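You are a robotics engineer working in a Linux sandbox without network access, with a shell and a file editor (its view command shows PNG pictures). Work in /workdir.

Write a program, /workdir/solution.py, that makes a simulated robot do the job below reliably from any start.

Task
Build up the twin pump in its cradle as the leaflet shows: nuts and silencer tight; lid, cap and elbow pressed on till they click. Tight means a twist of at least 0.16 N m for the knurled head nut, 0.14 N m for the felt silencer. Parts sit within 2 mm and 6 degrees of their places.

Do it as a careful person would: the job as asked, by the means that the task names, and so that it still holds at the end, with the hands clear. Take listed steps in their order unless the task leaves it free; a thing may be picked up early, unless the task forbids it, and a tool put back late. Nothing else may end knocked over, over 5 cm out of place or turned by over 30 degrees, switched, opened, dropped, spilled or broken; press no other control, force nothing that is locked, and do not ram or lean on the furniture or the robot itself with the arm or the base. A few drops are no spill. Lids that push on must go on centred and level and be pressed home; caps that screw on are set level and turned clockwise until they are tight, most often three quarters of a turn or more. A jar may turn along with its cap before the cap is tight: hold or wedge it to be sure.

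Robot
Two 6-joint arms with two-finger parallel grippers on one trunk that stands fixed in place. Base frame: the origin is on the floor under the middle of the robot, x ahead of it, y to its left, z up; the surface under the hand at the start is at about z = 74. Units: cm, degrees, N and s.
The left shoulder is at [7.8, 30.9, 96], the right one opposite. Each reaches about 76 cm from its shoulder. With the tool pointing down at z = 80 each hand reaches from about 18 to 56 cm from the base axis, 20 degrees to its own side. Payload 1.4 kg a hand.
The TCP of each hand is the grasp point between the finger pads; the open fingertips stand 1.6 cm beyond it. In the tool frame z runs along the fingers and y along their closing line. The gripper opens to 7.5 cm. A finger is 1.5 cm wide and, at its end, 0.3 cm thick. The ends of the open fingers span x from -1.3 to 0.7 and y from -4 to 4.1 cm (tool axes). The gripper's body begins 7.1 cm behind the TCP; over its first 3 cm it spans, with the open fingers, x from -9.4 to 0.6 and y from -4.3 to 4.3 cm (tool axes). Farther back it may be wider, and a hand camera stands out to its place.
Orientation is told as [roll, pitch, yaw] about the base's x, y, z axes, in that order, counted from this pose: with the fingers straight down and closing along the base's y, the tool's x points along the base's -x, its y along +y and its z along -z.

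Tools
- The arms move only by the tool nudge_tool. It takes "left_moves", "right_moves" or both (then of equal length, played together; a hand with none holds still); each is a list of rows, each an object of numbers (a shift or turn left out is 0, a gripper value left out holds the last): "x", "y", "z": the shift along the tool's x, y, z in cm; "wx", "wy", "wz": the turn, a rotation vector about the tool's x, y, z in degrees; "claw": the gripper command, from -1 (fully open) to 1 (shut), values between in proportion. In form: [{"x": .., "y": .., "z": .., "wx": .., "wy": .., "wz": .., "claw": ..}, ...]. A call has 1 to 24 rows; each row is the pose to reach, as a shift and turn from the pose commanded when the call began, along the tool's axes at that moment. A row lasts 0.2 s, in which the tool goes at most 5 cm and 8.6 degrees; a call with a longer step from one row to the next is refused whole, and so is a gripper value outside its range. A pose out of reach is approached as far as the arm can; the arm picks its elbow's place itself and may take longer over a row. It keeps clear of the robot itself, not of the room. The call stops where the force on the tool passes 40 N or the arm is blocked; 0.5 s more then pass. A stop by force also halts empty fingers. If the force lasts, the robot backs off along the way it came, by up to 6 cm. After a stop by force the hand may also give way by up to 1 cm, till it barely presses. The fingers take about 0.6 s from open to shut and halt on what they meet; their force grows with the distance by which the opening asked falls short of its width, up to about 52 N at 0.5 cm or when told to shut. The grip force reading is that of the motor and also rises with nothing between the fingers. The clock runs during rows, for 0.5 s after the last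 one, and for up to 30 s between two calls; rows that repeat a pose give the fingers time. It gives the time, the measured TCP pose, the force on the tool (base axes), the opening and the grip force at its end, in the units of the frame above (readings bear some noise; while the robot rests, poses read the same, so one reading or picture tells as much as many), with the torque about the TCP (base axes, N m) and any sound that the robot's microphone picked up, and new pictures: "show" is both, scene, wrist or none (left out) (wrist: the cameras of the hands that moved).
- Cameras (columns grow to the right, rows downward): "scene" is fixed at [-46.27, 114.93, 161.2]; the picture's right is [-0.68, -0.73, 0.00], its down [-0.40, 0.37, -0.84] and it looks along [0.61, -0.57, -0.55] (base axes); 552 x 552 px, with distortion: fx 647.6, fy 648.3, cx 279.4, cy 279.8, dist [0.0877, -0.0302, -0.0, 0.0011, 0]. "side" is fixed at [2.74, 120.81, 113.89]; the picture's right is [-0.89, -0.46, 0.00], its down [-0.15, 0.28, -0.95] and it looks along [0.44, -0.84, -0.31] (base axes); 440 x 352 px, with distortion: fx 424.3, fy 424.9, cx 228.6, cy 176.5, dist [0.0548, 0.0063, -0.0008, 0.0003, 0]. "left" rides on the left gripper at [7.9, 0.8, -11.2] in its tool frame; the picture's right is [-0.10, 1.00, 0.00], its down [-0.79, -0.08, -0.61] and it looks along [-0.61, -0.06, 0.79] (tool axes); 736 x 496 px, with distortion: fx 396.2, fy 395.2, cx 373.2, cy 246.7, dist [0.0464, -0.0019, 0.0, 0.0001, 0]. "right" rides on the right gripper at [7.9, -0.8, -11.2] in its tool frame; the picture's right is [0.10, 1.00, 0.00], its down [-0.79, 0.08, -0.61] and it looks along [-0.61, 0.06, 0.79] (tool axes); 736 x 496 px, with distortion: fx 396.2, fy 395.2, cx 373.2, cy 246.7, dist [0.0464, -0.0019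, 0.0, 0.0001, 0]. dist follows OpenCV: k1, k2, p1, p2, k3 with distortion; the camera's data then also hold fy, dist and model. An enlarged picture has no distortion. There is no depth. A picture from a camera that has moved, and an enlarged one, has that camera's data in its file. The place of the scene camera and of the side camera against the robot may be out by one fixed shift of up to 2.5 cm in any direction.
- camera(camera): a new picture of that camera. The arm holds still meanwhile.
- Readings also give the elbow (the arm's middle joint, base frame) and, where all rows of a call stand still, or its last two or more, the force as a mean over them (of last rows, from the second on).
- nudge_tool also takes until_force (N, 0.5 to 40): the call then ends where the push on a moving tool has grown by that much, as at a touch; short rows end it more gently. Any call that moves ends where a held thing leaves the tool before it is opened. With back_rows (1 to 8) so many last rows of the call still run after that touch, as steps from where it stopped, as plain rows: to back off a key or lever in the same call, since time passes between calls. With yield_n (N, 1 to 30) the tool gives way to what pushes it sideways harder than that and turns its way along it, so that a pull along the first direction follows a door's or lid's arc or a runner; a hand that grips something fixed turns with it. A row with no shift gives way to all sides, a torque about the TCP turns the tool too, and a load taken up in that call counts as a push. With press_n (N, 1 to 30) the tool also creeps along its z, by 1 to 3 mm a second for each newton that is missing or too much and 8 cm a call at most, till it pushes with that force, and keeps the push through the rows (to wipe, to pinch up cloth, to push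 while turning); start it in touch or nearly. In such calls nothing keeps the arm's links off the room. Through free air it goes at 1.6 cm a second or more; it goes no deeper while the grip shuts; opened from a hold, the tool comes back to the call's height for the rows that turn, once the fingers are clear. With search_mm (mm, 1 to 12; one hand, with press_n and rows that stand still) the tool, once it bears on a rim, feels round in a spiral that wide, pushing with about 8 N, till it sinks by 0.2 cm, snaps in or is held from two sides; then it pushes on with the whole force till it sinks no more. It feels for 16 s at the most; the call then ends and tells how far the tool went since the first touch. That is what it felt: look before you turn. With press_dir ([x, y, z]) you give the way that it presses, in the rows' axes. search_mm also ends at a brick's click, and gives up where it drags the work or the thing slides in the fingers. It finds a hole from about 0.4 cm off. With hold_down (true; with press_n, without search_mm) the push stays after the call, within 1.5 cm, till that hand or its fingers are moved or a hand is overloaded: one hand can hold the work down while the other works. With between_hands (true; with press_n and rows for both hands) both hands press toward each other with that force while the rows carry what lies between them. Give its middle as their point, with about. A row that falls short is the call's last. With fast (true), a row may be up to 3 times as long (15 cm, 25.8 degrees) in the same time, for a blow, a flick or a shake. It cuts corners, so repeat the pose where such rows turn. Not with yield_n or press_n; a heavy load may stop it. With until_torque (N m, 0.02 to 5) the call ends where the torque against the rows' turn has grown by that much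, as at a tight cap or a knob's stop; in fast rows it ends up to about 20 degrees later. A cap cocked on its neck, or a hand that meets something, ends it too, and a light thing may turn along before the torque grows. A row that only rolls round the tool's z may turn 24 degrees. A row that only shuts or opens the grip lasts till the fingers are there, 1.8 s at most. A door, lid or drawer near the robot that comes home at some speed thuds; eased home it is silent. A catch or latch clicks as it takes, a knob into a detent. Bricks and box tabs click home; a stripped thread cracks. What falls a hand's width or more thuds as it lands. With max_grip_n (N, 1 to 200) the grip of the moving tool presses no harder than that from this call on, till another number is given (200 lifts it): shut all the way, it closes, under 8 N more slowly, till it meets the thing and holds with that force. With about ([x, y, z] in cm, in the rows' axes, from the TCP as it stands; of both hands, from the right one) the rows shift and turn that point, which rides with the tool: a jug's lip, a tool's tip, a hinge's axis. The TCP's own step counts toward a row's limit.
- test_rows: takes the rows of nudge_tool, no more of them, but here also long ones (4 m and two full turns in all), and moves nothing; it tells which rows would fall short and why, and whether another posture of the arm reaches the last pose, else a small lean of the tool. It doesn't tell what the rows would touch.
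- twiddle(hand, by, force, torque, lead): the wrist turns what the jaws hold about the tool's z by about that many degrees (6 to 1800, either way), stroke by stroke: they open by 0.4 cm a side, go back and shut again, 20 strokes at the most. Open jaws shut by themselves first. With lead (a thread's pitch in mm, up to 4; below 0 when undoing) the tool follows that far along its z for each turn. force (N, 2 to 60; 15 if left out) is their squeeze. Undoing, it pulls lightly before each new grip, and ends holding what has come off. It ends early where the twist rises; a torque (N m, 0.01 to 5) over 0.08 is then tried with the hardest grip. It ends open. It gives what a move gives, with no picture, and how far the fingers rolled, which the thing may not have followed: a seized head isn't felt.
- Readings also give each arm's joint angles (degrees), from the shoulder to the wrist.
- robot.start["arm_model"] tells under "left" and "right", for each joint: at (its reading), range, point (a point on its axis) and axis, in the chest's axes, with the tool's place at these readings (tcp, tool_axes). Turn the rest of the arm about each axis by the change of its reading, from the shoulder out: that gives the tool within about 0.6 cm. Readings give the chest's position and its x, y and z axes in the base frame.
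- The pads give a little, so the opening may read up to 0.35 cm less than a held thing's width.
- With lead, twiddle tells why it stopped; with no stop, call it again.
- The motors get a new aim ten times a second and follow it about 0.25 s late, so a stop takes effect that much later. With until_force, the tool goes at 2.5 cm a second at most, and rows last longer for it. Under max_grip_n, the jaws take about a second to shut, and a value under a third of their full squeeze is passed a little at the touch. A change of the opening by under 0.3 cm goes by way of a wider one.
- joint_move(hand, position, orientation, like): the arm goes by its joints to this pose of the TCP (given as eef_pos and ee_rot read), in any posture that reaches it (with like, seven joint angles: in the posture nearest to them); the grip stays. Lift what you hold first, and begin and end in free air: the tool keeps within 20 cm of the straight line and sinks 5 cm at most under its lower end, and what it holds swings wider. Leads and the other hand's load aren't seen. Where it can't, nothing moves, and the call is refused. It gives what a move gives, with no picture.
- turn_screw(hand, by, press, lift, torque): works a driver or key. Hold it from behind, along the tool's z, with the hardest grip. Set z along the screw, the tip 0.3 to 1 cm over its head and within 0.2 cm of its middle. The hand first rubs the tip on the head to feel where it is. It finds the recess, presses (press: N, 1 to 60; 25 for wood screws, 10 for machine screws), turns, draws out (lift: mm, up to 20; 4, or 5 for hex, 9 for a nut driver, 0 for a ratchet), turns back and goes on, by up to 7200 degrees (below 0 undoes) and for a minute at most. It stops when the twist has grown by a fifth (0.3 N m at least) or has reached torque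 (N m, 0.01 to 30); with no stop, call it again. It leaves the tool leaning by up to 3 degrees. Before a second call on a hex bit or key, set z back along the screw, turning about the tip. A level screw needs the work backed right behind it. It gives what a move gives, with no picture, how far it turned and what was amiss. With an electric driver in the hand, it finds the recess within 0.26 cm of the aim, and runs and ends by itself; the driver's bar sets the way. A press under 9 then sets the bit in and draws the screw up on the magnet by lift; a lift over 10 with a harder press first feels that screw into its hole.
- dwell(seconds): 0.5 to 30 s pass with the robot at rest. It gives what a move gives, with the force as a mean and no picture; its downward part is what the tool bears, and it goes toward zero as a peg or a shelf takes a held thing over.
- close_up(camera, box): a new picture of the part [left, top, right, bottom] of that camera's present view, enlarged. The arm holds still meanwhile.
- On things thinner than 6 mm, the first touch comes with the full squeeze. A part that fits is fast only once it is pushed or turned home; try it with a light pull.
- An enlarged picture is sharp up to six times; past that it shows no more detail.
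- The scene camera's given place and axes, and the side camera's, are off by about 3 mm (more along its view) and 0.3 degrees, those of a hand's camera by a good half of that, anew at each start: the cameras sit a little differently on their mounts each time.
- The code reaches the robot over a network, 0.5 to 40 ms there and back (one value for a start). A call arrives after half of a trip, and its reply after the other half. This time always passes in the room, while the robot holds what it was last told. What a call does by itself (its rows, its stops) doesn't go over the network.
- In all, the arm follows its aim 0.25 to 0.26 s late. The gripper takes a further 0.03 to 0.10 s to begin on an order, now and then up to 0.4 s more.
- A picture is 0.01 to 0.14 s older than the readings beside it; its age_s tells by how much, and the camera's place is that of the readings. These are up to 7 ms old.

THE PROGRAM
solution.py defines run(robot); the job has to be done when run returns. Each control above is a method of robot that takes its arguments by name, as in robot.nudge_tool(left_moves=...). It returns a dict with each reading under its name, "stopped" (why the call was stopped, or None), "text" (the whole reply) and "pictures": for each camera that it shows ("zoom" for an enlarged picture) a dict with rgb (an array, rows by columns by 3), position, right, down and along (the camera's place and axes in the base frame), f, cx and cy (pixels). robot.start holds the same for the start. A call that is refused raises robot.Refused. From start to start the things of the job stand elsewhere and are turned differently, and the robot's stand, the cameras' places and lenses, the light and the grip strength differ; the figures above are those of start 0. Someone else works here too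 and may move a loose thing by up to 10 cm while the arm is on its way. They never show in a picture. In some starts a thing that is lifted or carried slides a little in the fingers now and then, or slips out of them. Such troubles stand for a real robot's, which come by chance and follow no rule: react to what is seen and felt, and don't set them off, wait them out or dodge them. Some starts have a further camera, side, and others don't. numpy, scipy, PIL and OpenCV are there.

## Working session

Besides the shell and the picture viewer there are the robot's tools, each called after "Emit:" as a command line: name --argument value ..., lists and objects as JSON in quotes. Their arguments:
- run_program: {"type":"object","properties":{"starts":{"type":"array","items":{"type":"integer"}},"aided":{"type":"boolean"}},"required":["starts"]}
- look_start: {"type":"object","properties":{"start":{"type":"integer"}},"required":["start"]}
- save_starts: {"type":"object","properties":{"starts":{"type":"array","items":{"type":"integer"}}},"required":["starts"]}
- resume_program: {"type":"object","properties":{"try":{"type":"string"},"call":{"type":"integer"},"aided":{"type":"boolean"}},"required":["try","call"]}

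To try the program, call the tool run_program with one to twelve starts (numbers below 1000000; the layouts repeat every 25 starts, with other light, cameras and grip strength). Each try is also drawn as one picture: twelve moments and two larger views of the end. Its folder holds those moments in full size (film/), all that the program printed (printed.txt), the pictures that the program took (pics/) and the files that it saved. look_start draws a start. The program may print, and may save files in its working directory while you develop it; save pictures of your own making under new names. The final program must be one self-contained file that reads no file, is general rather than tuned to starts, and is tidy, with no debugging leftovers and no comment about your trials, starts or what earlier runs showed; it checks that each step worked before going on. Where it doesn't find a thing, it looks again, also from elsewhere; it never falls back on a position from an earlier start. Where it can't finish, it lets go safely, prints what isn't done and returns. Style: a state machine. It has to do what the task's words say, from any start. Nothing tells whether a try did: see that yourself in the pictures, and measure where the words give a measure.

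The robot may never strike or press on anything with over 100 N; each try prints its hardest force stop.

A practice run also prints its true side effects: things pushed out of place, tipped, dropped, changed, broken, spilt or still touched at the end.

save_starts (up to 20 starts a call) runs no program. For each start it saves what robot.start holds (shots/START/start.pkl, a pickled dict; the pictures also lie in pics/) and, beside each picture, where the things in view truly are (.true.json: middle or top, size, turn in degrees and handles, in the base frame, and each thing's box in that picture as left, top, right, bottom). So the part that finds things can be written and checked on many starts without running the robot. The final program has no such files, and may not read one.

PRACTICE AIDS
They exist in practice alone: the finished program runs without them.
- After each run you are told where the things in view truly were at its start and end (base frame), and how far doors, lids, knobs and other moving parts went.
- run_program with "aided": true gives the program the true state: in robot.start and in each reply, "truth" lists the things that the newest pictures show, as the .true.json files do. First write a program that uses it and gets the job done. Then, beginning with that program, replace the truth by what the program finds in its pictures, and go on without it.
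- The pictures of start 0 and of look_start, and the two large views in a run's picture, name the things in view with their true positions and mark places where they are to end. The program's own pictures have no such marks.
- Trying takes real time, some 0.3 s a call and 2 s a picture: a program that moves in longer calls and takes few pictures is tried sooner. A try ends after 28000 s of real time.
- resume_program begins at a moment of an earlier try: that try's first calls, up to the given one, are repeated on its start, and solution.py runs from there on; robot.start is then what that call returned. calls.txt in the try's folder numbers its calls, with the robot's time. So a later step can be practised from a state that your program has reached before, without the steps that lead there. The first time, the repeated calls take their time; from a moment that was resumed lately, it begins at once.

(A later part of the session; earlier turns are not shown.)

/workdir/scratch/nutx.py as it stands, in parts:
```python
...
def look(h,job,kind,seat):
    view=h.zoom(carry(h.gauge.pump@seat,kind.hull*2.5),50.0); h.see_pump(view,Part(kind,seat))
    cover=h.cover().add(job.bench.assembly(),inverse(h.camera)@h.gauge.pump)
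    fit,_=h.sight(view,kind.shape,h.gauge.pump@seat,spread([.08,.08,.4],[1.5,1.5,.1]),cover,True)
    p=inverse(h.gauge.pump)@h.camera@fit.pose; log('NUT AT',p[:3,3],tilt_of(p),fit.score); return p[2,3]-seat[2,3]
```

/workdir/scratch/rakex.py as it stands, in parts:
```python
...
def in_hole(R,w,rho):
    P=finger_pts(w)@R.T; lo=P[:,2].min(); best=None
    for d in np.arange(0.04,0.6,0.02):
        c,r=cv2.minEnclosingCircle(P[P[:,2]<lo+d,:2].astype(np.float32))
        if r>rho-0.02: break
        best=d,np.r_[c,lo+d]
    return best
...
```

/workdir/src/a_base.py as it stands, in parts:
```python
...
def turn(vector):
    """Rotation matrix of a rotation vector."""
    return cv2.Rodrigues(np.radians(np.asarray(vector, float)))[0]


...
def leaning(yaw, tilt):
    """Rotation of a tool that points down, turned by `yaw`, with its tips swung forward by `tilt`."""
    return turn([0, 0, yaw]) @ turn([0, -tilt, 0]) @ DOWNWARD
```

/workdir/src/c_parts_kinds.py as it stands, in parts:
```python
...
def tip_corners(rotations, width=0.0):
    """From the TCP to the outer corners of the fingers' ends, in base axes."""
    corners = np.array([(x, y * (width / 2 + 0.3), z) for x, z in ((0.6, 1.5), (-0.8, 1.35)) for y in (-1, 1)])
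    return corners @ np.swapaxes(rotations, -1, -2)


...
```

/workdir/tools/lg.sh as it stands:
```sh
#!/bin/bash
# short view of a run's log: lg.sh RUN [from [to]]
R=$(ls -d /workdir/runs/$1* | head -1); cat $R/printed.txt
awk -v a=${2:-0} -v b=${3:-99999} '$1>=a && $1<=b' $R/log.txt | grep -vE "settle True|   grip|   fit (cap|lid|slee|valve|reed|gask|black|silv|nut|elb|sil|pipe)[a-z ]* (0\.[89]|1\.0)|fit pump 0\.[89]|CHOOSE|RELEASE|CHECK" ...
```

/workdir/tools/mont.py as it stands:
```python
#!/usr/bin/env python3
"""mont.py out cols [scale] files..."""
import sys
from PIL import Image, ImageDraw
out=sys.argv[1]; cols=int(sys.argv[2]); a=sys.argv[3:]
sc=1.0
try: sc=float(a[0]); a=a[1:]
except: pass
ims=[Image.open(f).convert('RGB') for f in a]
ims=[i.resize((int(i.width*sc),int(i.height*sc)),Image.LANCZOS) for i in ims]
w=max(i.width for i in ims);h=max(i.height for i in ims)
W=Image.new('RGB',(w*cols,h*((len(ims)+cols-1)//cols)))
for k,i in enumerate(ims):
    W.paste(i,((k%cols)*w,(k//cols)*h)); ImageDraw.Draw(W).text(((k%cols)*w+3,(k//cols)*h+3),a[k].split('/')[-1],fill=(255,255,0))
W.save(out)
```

```bash
cd /workdir; for s in 6 8 16 17; do echo == $s; grep -E "RAKE|down|MOVED|TROUBLE|lost|Error" runs/025_start$s/log.txt | sed -E 's/np.float64//; s/ +/ /g' | cut -c1-130; done; tools/lg.sh 025_start2 20 | tail -32
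```

```text
== 6
 48 108.1 RAKE stud black head r 73.7 a 0 ((0.25999999999999995), 55, 15, (-3.4, 0, 2.19)) 6
 62 124.3 down [-0.11 0.05 0.15] 46.80 [ 0.08 -0.84 -0.2 1. -0.26 -0.55] [-2.8 -1.2 -1.9]
 71 132.7 MOVED [-1.05 -0.2 0.01] -1.09
 71 132.7 RAKE stud black head r 72.3 a -0 ((0.25999999999999995), 55, 15, (-3.4, 0, 2.19)) 9
 81 142.4 down [-0.08 -0.04 0.15] 52.38 [-0.3 0.53 0.58 -2.47 -0.72 0.22] [-2.6 -0.5 1.6]
 90 151.4 MOVED [-0.87 -0.22 -0.01] -1.68
 90 151.4 RAKE port black head r 71.4 a -2 ((0.3399999999999999), 60, 30, (0, -1.6, 2.19)) 6
 103 164.7 down [ 0.53 -0.02 0.49] 44.19 [-0.15 0.36 1.51 -2.78 -0.48 -0.3 ] [3.7 0.4 1.9]
 112 173.6 MOVED [-2.8 -0.05 0.02] -2.55
 112 173.6 RAKE port black head r 68.6 a -4 ((0.4399999999999999), 50, 30, (0, -1.6, 2.19)) 9
 126 188.3 down [0.39 0.01 0.36] 45.19 [-0.25 -0.76 2.3 -2.95 -0.52 -0.36] [8.2 2.2 1.6]
 135 197.5 MOVED [-2.71 -0.23 0.02] -3.87
 135 197.5 RAKE 0.90 valve plate r 65.4 a 39 ((0.7551896680595519), 50, 90) 5
 145 207.6 down [0.1 0. 0.46] 49.02 [ 0.09 0.81 0.29 -0.38 -0.32 -0.78] [-3.2 -0.7 1.9]
 154 215.9 MOVED [-3.17 -0.48 0.01] 5.65
 154 215.9 RAKE 0.90 valve plate r 62.2 a 47 ((0.8999999999999999), 45, 0) 5
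 167 229.2 down [0.26 0.16 0.27] 41.23 [-0.15 -1.05 3.06 -1.79 0.39 -0.75] [9.7 2.6 0.7]
 176 238.3 MOVED [-2.57 -0.05 0.01] 3.59
 176 238.3 RAKE stud black head r 65.9 a -8 ((0.29999999999999993), 45, -20, (-3.4, 0, 2.19)) 4
 187 247.8 down [-0.09 0.13 0.11] 68.74 [-0.2 0.52 0.3 -2.46 -0.38 -0.62] [-6.6 -4.2 2.6]
 196 255.9 MOVED [-0.71 -0.11 0.02] 1.89
 196 255.9 RAKE 0.90 black head r 65.1 a -6 ((0.6301867843887388), 55, 90) 8
 208 268.4 down [-0.26 0.13 0.18] 57.29 [-0.22 0.95 -0.58 -0.21 -0.96 0.44] [-4. -2.9 3. ]
 217 278.2 MOVED [-2.5 -0.11 0. ] -0.09
== 8
 50 110.6 RAKE port black head r 71.3 a -81 None 6
 50 110.6 RAKE port black head r 71.3 a -81 None 9
 50 110.6 RAKE 0.90 black head r 71.3 a -81 None 6
 50 110.6 RAKE 0.90 black head r 71.3 a -81 None 10
 50 110.6 RAKE port black head r 71.3 a -81 None 4
 50 110.6 RAKE 0.90 black head r 71.3 a -81 None 6
 50 110.6 RAKE 0.90 black head r 71.3 a -81 None 5
== 16
 59 137.4 RAKE stud black head r 71.0 a 59 ((0.25999999999999995), 55, -15, (3.4, 0, 2.19)) 8
 72 152.1 down [-0.07 -0.07 0.03] 51.92 [-0.11 0.42 0.47 -0.24 0.4 0.34] [-0.5 0.5 0.4]
 81 161.4 MOVED [-1.61 -0.93 0.03] -20.34
 81 161.4 RAKE port black head r 69.3 a 39 ((0.4399999999999999), 50, -30, (0, -1.6, 2.19)) 8
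 90 171.4 down [-0.26 0.04 0.04] 44.84 [-0.13 0.54 0.34 -0.51 0.27 -0.36] [-2.9 -1. 1.4]
 99 180.4 MOVED [-2.39 -0.21 0.03] -1.28
 99 180.4 RAKE port black head r 67.0 a 38 ((0.4599999999999999), 45, -30, (0, -1.6, 2.19)) 12
 109 192.2 down [ 0.17 -0.09 0.12] 49.04 [-0.06 0.34 0.97 -0.81 -0.25 -0.19] [-4. -1.6 1.8]
 118 203.1 MOVED [-2.66 0.23 0.02] -2.06
 118 203.1 RAKE 1.20 black head r 64.4 a 36 ((0.8402490458516516), 55, 90) 10
 128 215.1 down [0.16 0.02 0.3 ] 58.29 [-0.06 1.33 -1.29 -2.56 0.2 -0.14] [-2.2 -0.6 4.1]
 137 225.2 MOVED [-2.59 -0.3 0.01] 1.36
 137 225.2 RAKE 0.90 black head r 61.7 a 37 ((0.7551896680595519), 50, 90) 8
 146 232.8 down [ 0.05 -0.09 0.37] 66.67 [-0.25 0.48 0.69 -0.27 -0.28 -0.84] [-2.4 -0.1 1.8]
 155 240.9 MOVED [-2.71 -0.27 0.03] 0.06
 155 240.9 RAKE 0.90 valve plate r 58.9 a -20 ((0.8999999999999999), 45, -90) 3
 165 253.6 down [ 0.05 -0.09 0.28] 72.68 [-0. 0.5 0.81 -4.02 0.76 -1.41] [-3.9 0.9 3.6]
 174 261.7 MOVED [-2.13 0.06 0.02] 0.59
 174 261.7 RAKE stud valve plate r 56.8 a -19 ((0.29999999999999993), 45, 20, (3.4, 0, 0.98)) 5
 184 273.2 down [ 0.06 -0.13 0.24] 101.55 [-0.08 0.53 0.83 -3.91 0.67 -0.3 ] [-5.1 0.2 1.6]
 193 281.2 MOVED [-3.48 0.05 0. ] 2.37
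== 17
 61 141.2 RAKE 1.00 nut r 70.1 a 49 ((0.7002075382097097), 55, 90) 3
 72 153.5 down [-0.04 -0.14 0.11] 43.43 [ 0.12 0.91 -0.53 0.89 0.34 -0.33] [-5. 4.3 2.4]
 81 162.3 MOVED [-2.87 -0.02 0.01] 0.00
 81 162.3 RAKE 1.20 nut r 67.4 a 49 ((1.0069195574127359), 50, 90) 3
 93 173.0 down [-0.08 0.15 0.18] 55.41 [ 0.13 1.09 -0.4 0.77 0.37 -0.37] [-1.9 2.2 1.9]
 102 181.5 MOVED [-2.96 0.07 0. ] 0.00
 102 181.5 RAKE 1.20 nut r 64.4 a 49 ((1.1999999999999997), 45, 90) 5
 111 190.0 down [0.03 0.14 0.26] 63.56 [ 0.15 1.1 -0.48 -0.91 -0.32 0.14] [-8. 8.9 4.8]
 120 198.2 MOVED [-3.14 0.13 0. ] -0.00
 120 198.2 RAKE 1.20 nut r 61.3 a 49 ((1.1999999999999997), 45, 0) 3
 131 210.4 down [-0.02 0.02 0.13] 65.16 [ 0.18 0.98 0.14 -0.59 0.54 -0.31] [-2.3 3.2 2.6]
 140 218.8 MOVED [-2.76 -0.01 0.01] -0.00
 141 221.4 RAKE 0.90 black head r 45.0 a -20 ((0.6301867843887388), 55, 90) 8
 152 235.0 down [ 0.05 -0.03 0.23] 123.82 [ 0.09 0.65 -0.37 0.93 0.49 0.68] [-2.7 1.3 3.4]
 161 243.4 MOVED [-2.02 0.06 -0.01] 0.65
 161 243.4 RAKE port black head r 43.1 a -19 ((0.37999999999999995), 55, 45, (0, 1.2, 2.19)) 8
 171 253.0 down [ 0.08 -0.06 0.21] 139.26 [-0.14 0.5 -0.3 -0.78 -0.23 0.24] [-1.2 0.8 1.9]
 180 261.6 MOVED [-2.64 -0.15 -0.03] -1.12
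 180 261.6 RAKE stud black head r 40.5 a -20 ((0.23999999999999996), 55, -30, (3.4, 0, 2.19)) 8
 190 271.8 down [ 0.09 -0.07 -0. ] 151.93 [ 0.22 1.01 -0.23 -0.68 0.7 0.2 ] [-4. 0.4 8. ]
 199 280.8 MOVED [-1.59 0.44 -0.03] 4.31
73 fit pump 0.00 0 [0. 0. 0. 0. 0. 0.]
73 scan 20
73 APPROACH capacitor left capacitor at [63.9 62. ] tilt 45 cost 2.0 -> [53.5 38.8] 
77 fit pump 0.00 0 [0. 0. 0. 0. 0. 0.]
77 scan 20
77 APPROACH capacitor left capacitor at [63.7 62.2] tilt 45 cost 2.0 -> [53.5 38.8] 
81 fit pump 0.00 0 [0. 0. 0. 0. 0. 0.]
81 scan 20
81 APPROACH capacitor left capacitor at [63.8 62.2] tilt 45 cost 2.0 -> [53.5 38.8] 
85 fit pump 0.00 0 [0. 0. 0. 0. 0. 0.]
85 scan 20
85 APPROACH capacitor left capacitor at [63.7 62.1] tilt 45 cost 2.0 -> [53.5 38.8] 
89 fit pump 0.00 0 [0. 0. 0. 0. 0. 0.]
89 scan 20
89 APPROACH capacitor left capacitor at [63.9 61.9] tilt 45 cost 2.0 -> [53.5 38.8] 
93 fit pump 0.00 0 [0. 0. 0. 0. 0. 0.]
93 scan 20
93 APPROACH capacitor left capacitor at [63.6 62. ] tilt 45 cost 2.0 -> [53.5 38.8] 
97 fit pump 0.00 0 [0. 0. 0. 0. 0. 0.]
97 scan 20
97 APPROACH capacitor left capacitor at [63.9 62.1] tilt 45 cost 2.0 -> [53.5 38.8] 
101 fit pump 0.00 0 [0. 0. 0. 0. 0. 0.]
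101 scan 20
101 APPROACH capacitor left capacitor at [63.8 61.9] tilt 45 cost 2.0 -> [53.5 38.8] 
105 fit pump 0.00 0 [0. 0. 0. 0. 0. 0.]
105 scan 20
105 APPROACH capacitor left capacitor at [63.8 61.8] tilt 45 cost 2.0 -> [53.5 38.8] 
109 fit pump 0.00 0 [0. 0. 0. 0. 0. 0.]
109 scan 19
111 fit pump 0.00 0 [0. 0. 0. 0. 0. 0.]
111 scan 20
111 GIVE_UP capacitor 
```

```bash
cd /workdir; tools/lg.sh 025_start2 40 76 | head -20; grep -n -B1 -A0 -i "stopped\|force stop" runs/025_start6/texts.txt | head; grep -E "^ *(1[0-9][0-9]|2[0-9][0-9]) " runs/025_start6/log.txt | grep -E "pull" | cut -c1-150 | head -12; ls runs/025_start2/ov | tail -5; ls runs/025_start2/pics | tail
```

```text
Not done: capacitor, lid, cap, sleeve, sleeve, valve plate, valve plate, reed valve, reed valve, gasket, gasket, black head, silver head, nut, nut, nut, nut, elbow, silencer, pipe
fitted 0 pump [43.34 20.82 74.29]
40 fit pump 0.00 0 [0. 0. 0. 0. 0. 0.]
40 scan 15
42 fit pump 0.00 0 [0. 0. 0. 0. 0. 0.]
42 scan 16
44 scan 18
47 fit pump 0.00 0 [0. 0. 0. 0. 0. 0.]
47 scan 18
49 scan 19
51 fit pump 0.00 0 [0. 0. 0. 0. 0. 0.]
51 scan 19
53 scan 20
53 APPROACH capacitor left capacitor at [63.8 62.2] tilt 45 cost 2.0 -> [53.5 38.8] 
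57 fit pump 0.00 0 [0. 0. 0. 0. 0. 0.]
57 scan 20
57 APPROACH capacitor left capacitor at [63.9 61.9] tilt 45 cost 2.0 -> [53.5 38.8] 
61 fit pump 0.00 0 [0. 0. 0. 0. 0. 0.]
61 scan 20
61 APPROACH capacitor left capacitor at [63.8 62.2] tilt 45 cost 2.0 -> [53.5 38.8] 
931-stops so far: 1, the hardest at 40 N
932:stopped in row 7 (left hand): the force on the tool passed its limit at 40 N (the readings are from after the stop); the commanded pose is now the measured one
--
3358-stops so far: 2, the hardest at 40 N
3359:stopped in row 6 (left hand): the arm was blocked (hand on something outside); the commanded pose is now the measured one
 106  167.5 pull [-0.76 -0.08 -0.28] 53.42 [0.08 1.2  3.33 6.44 0.13 0.49] [11.3  5.1  1.6]
 107  169.4 pull [-3.12 -0.   -0.26] 66.60 [-0.06  1.82  1.83  7.05  0.21  0.59] [9.3 4.3 1.5]
 129  191.2 pull [-1.17  0.08 -0.5 ] 55.23 [ 0.18  2.56  3.75  9.7  -0.37  0.68] [10.5  5.5  4. ]
 130  193.2 pull [-3.33  0.07 -0.42] 67.47 [ 0.19  2.7   3.09 10.2  -0.3   0.65] [12.9  6.5  3.7]
 148  210.3 pull [-1.39  0.22  0.34] 59.37 [ 0.3   1.5   1.76  5.78 -0.29  0.77] [9.7 2.  0.8]
 149  212.1 pull [-3.54  0.21  0.4 ] 70.05 [ 0.28  1.47  1.91  5.31 -0.4   1.2 ] [10.7  3.1  0.4]
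 170  232.3 pull [-0.84  0.1   0.2 ] 52.09 [-0.15  0.62  2.97  4.68 -0.03 -0.24] [9.7 2.6 1.4]
 171  234.4 pull [-2.89 -0.04  0.29] 64.69 [-0.48  0.68  2.64  5.13 -0.41 -0.05] [ 2.7 -0.1  1.4]
 190  250.1 pull [-0.84 -0.04  0.14] 74.63 [-0.27 -0.01  3.03  3.69  0.05 -0.48] [13.   7.  -1.6]
 191  252.0 pull [-5.11  0.19 -1.91] 84.65 [-0.31 -0.51  1.57  0.72 -0.44 -0.39] [ 6.4  3.2 -1.2]
 211  271.6 pull [-0.97 -0.07  0.87] 65.24 [0. 0. 0. 0. 0. 0.] [-2.3 -1.2  0.4]
 212  273.9 pull [-3.62  0.07 -0.03] 75.10 [ 0.34  2.64  2.49  9.56 -0.16  1.77] [8.5 4.4 3.8]
0103_capacitor.jpg
0105_pump.jpg
0107_capacitor.jpg
0109_pump.jpg
0111_pump.jpg
129_zoom.json
129_zoom.png
131_left.json
131_left.png
134_zoom.json
134_zoom.png
136_left.json
136_left.png
138_left.json
138_left.png
```

```bash
cd /workdir; sed -n '925,933p' runs/025_start6/texts.txt | cut -c1-200; grep -n "^#" runs/025_start6/texts.txt | awk -F: '$1<932' | tail -1;  awk '$1>=62 && $1<=68' runs/025_start6/log.txt | cut -c1-160; awk '$1>=208 && $1<=213' runs/025_start6/log.txt | cut -c1-160; awk '$1>=53 && $1<=57' runs/025_start2/log.txt | cut -c1-160; ./py tools/mont.py /tmp/m.png 2 0.7 runs/025_start2/ov/0055_capacitor.jpg runs/025_start2/ov/0059_capacitor.jpg
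```

```text
right_finger_force: 0.1
right_joint angles: [-52.6, 3.3, 0.0, 90.4, 77.0, 91.1, -2.0]
right_elbow: [8.09, -33.1, 122.38]
left joints allow a turn about the tool's z of: [100.0, -130.0]
chest position: [-0.0, -0.01, 96.01]
chest axes: [[1.0, 0.0, 0.0], [0.0, 1.0, 0.0], [0.0, 0.0, 1.0]]
stops so far: 1, the hardest at 40 N
stopped in row 7 (left hand): the force on the tool passed its limit at 40 N (the readings are from after the stop); the commanded pose is now the measured one
#68 nudge_tool {'left_moves': 2}
910:#66 nudge_tool {'left_moves': 8}
  62  124.3    sink 0.15 -0.01 [68.24 63.01 76.81] [-2.8 -1.2 -1.9] 0
  62  124.3 down [-0.11  0.05  0.15] 46.80 [ 0.08 -0.84 -0.2   1.   -0.26 -0.55] [-2.8 -1.2 -1.9]
  63  125.3    bear [-0. -0. -3.] [68.16 63.02 76.68] [1.1 1.9 3.1] 0
  63  125.3 half [-0.17  0.1   0.02] 46.83 [-0.05  1.58  0.39  3.28 -0.18 -0.04] [1.1 1.9 3.1]
  65  127.0 pull [-0.99  0.28 -0.01] 55.69 [ 0.04  1.39  2.58  8.15 -0.09  0.12] [14.4  6.8  0.3]
  66  128.9 pull [-3.59  0.08 -1.46] 66.16 [0. 0. 0. 0. 0. 0.] [-0.3  0.3 -0.9]
  68  129.9    bear [0. 0. 0.] [64.84 61.46 74.95] [ 3.9  1.2 -1. ] 0
 208  268.4    sink 0.15 -0.01 [68.47 62.5  75.97] [-4.  -2.9  3. ] 0
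 208  268.4 down [-0.26  0.13  0.18] 57.29 [-0.22  0.95 -0.58 -0.21 -0.96  0.44] [-4.  -2.9  3. ]
 209  269.3    bear [-0. -0. -4.] [68.49 62.37 75.82] [6.6 2.4 3.6] 0
 209  269.3 half [-0.31  0.    0.03] 57.32 [-0.23  1.91  1.18  3.8  -0.78  0.63] [6.6 2.4 3.6]
 211  271.6 pull [-0.97 -0.07  0.87] 65.24 [0. 0. 0. 0. 0. 0.] [-2.3 -1.2  0.4]
 212  273.9 pull [-3.62  0.07 -0.03] 75.10 [ 0.34  2.64  2.49  9.56 -0.16  1.77] [8.5 4.4 3.8]
  53  124.2    fit pump 0.86 354 [-0.21 -0.1   0.1   0.05  0.15  0.03]
  53  124.2    scan 20
  53  124.2 CHOOSE capacitor  cpu 26
  53  124.2 APPROACH capacitor left capacitor at [63.8 62.2] tilt 45 cost 2.0 -> [53.5 38.8] cpu 28
  55  130.6    fit capacitor 0.85 143 [-0.11 -0.05  0.04 -0.11 -0.31  0.02]
  57  136.3    fit pump 0.00 0 [0. 0. 0. 0. 0. 0.]
  57  136.3    scan 20
  57  136.3 CHOOSE capacitor  cpu 31
  57  136.3 APPROACH capacitor left capacitor at [63.9 61.9] tilt 45 cost 2.0 -> [53.5 38.8] cpu 32
```

View /tmp/m.png

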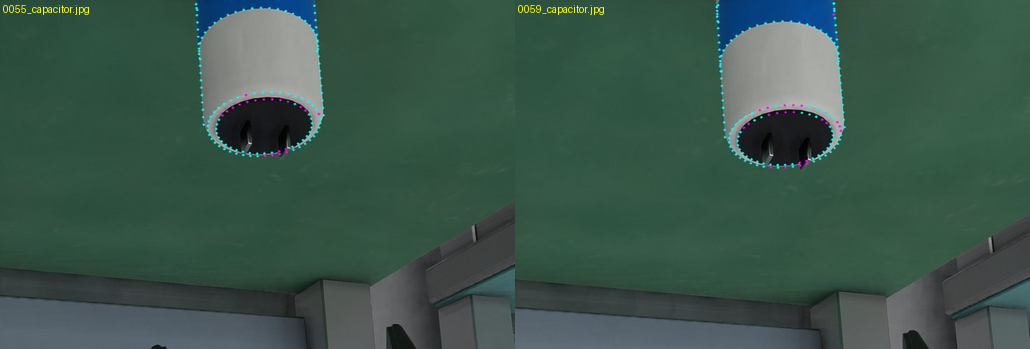

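```bash
cd /workdir
for r in 020_start2 018_start22; do grep -B1 FITTED runs/$r/log.txt | grep -v "^--" | sed -E 's/ +/ /g' | paste - - | cut -c1-190; done
./py - <<'E'
import sys; sys.path[:0]=['/workdir/scratch']
from rakex import *
for rho in (.5,.33):
  for tilt in (35,45,55,60):
    for r in (20,35,50,65):
        R=leaning(0,tilt)@turn([0,0,r]); d,p=in_hole(R,1.6,rho); C=tip_corners(R,1.6); lo=C[np.argmin(C[:,2])]
        print(rho,tilt,r,round(d,2),(p-lo)[:2],end=' | ')
    print()
E
ls runs/025_start16/pics | tail -50 | grep png | tr '\n' ' '
```

```text
 175 339.2 fit capacitor 0.92 174 [ 0.04 0.01 0.1 0.06 -0.1 0.01]	 175 339.2 FITTED capacitor [ 6.04 -0. 7.95 0.03 -0.11 -14.99]
 251 432.9 fit lid 0.86 91 [-0.01 0. 0.02 0.15 1.38 -0.03]	 251 432.9 FITTED lid [-4.51 0. 10.12 0.15 1.38 -0.03]
 284 469.1 fit cap 0.98 135 [ 0.02 0.02 0.15 0.19 -0.92 0.03]	 284 469.1 FITTED cap [ 6.02 0.02 13.5 0.19 -0.92 0.03]
 326 515.1 fit sleeve 0.86 156 [ 0.01 -0.01 0.03 -0.03 -0.4 -0.19]	 326 515.1 FITTED sleeve [ 0.01 5.99 10.73 -0.03 -0.4 -0.19]
 398 591.3 fit sleeve 0.80 154 [ 0.04 -0. -0.05 -0.04 2.03 0.14]	 398 591.3 FITTED sleeve [ 0.04 -6.01 10.65 0.49 1.97 -14.86]
 438 632.5 fit valve plate 0.97 120 [-0.03 -0.01 0.05 -0.04 0.2 0.21]	 438 632.5 FITTED valve plate [-0.03 5.99 13.98 -0.04 0.2 0.21]
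 511 708.6 fit valve plate 0.99 129 [-0.06 0.03 0.02 -0.15 0.05 0.09]	 511 708.6 FITTED valve plate [-0.06 -5.97 13.95 -0.15 0.05 0.09]
 552 752.4 fit reed valve 0.95 113 [-0. 0.1 0.07 -0.25 0.5 -0.45]	 552 752.4 FITTED reed valve [-0. 6.1 14.97 -0.25 0.5 -0.45]
 589 790.7 fit reed valve 0.96 111 [-0.02 0. 0.02 0.25 -0.47 -0.66]	 589 790.7 FITTED reed valve [-0.02 -6. 14.92 0.25 -0.47 -0.66]
 629 832.6 fit gasket 1.00 144 [-0.09 -0.08 -0.02 -0.35 -0.28 0.23]	 629 832.6 FITTED gasket [-0.09 5.92 14.88 -0.35 -0.28 0.23]
 696 910.8 fit gasket 1.00 151 [-0.1 -0.03 0.02 -0.1 0.04 -0.2 ]	 696 910.8 FITTED gasket [-0.1 -6.03 14.92 -0.1 0.04 -0.2 ]
 761 986.8 fit black head 0.96 122 [-0.01 -0.01 -0.01 -0.04 -0.1 -0.27]	 761 986.8 FITTED black head [-0.01 5.99 15.19 -0.04 -0.1 -0.27]
 824 1067.3 fit silver head 0.99 126 [-0.02 0. 0.03 -0.05 0.03 -0.32]	 824 1067.3 FITTED silver head [ 0.02 -6. 15.23 0.05 -0.03 179.68]
 100 169.8 fit capacitor 0.87 174 [ 0.02 0.03 0.11 -0.03 0.04 -0.03]	 100 169.8 FITTED capacitor [ 6.02 0.03 7.91 -0.03 0.04 -0.03]
 138 211.4 fit lid 0.83 91 [-0.03 0.01 0.09 -0.23 1.7 0.13]	 138 211.4 FITTED lid [-4.53 0.01 10.19 -0.23 1.7 0.13]
 178 256.0 fit cap 0.97 134 [ 0.01 0. 0.12 -0.38 -0.98 -0.03]	 178 256.0 FITTED cap [ 6.01 0. 13.47 -0.38 -0.98 -0.03]
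 213 297.8 fit sleeve 0.78 164 [ 0.03 0.01 -0.06 0.2 2.08 -0.13]	 213 297.8 FITTED sleeve [ 0.03 6.01 10.64 0.2 2.08 -0.13]
 278 370.2 fit sleeve 0.74 167 [-0.02 0.01 -0.03 0.47 2.04 0.01]	 278 370.2 FITTED sleeve [ -0.01 -5.99 10.67 0.98 1.85 -14.99]
 317 409.3 fit valve plate 0.91 173 [-0.03 -0.01 0.07 -0.35 0.13 0.52]	 317 409.3 FITTED valve plate [-0.03 5.99 13.97 -0.35 0.13 0.52]
 356 451.5 fit valve plate 0.96 177 [-0.07 0.06 0.07 -0.17 -0.07 -0.02]	 356 451.5 FITTED valve plate [-0.07 -5.94 13.97 -0.17 -0.07 -0.02]
 399 494.2 fit reed valve 0.93 112 [-0.01 0.02 0.04 0.56 -0.95 2.45]	 399 494.2 FITTED reed valve [-0.01 6.02 14.92 0.58 -0.93 2.45]
 435 533.0 fit reed valve 0.94 112 [-0.01 -0.03 0.01 0.62 0.81 -1.72]	 435 533.0 FITTED reed valve [ 0.01 -5.97 14.89 -0.63 -0.8 178.28]
0.5 35 20 0.36 [ 0.09 -0.01] | 0.5 35 35 0.46 [ 0.08 -0.19] | 0.5 35 50 0.38 [ 0.08 -0.27] | 0.5 35 65 0.28 [ 0.11 -0.31] | 
0.5 45 20 0.44 [-0.06 -0.03] | 0.5 45 35 0.46 [-0.08 -0.18] | 0.5 45 50 0.4 [-0.05 -0.24] | 0.5 45 65 0.3 [ 0.   -0.29] | 
0.5 55 20 0.4 [-0.22  0.01] | 0.5 55 35 0.38 [-0.22 -0.08] | 0.5 55 50 0.34 [-0.17 -0.14] | 0.5 55 65 0.28 [-0.14 -0.23] | 
0.5 60 20 0.36 [-0.28  0.03] | 0.5 60 35 0.34 [-0.28 -0.04] | 0.5 60 50 0.3 [-0.26 -0.08] | 0.5 60 65 0.26 [-0.21 -0.18] | 
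0.33 35 20 0.3 [0.08 0.02] | 0.33 35 35 0.28 [ 0.07 -0.05] | 0.33 35 50 0.22 [ 0.1  -0.09] | 0.33 35 65 0.16 [ 0.12 -0.14] | 
0.33 45 20 0.3 [-0.03  0.03] | 0.33 45 35 0.28 [-0.03 -0.02] | 0.33 45 50 0.24 [-0.   -0.07] | 0.33 45 65 0.18 [ 0.04 -0.14] | 
0.33 55 20 0.24 [-0.12  0.07] | 0.33 55 35 0.24 [-0.11  0.02] | 0.33 55 50 0.2 [-0.08 -0.01] | 0.33 55 65 0.18 [-0.08 -0.13] | 
0.33 60 20 0.22 [-0.15  0.08] | 0.33 60 35 0.2 [-0.15  0.05] | 0.33 60 50 0.18 [-0.14 -0.01] | 0.33 60 65 0.18 [-0.14 -0.11] | 
124_zoom.png 127_zoom.png 135_zoom.png 139_left.png 142_zoom.png 145_zoom.png 148_zoom.png 156_zoom.png 159_left.png 163_zoom.png 166_zoom.png 168_zoom.png 175_zoom.png 179_left.png 182_zoom.png 185_zoom.png 188_zoom.png 196_zoom.png 199_left.png 202_zoom.png 206_zoom.png 208_zoom.png 216_zoom.png 219_left.png 222_zoom.png 
```

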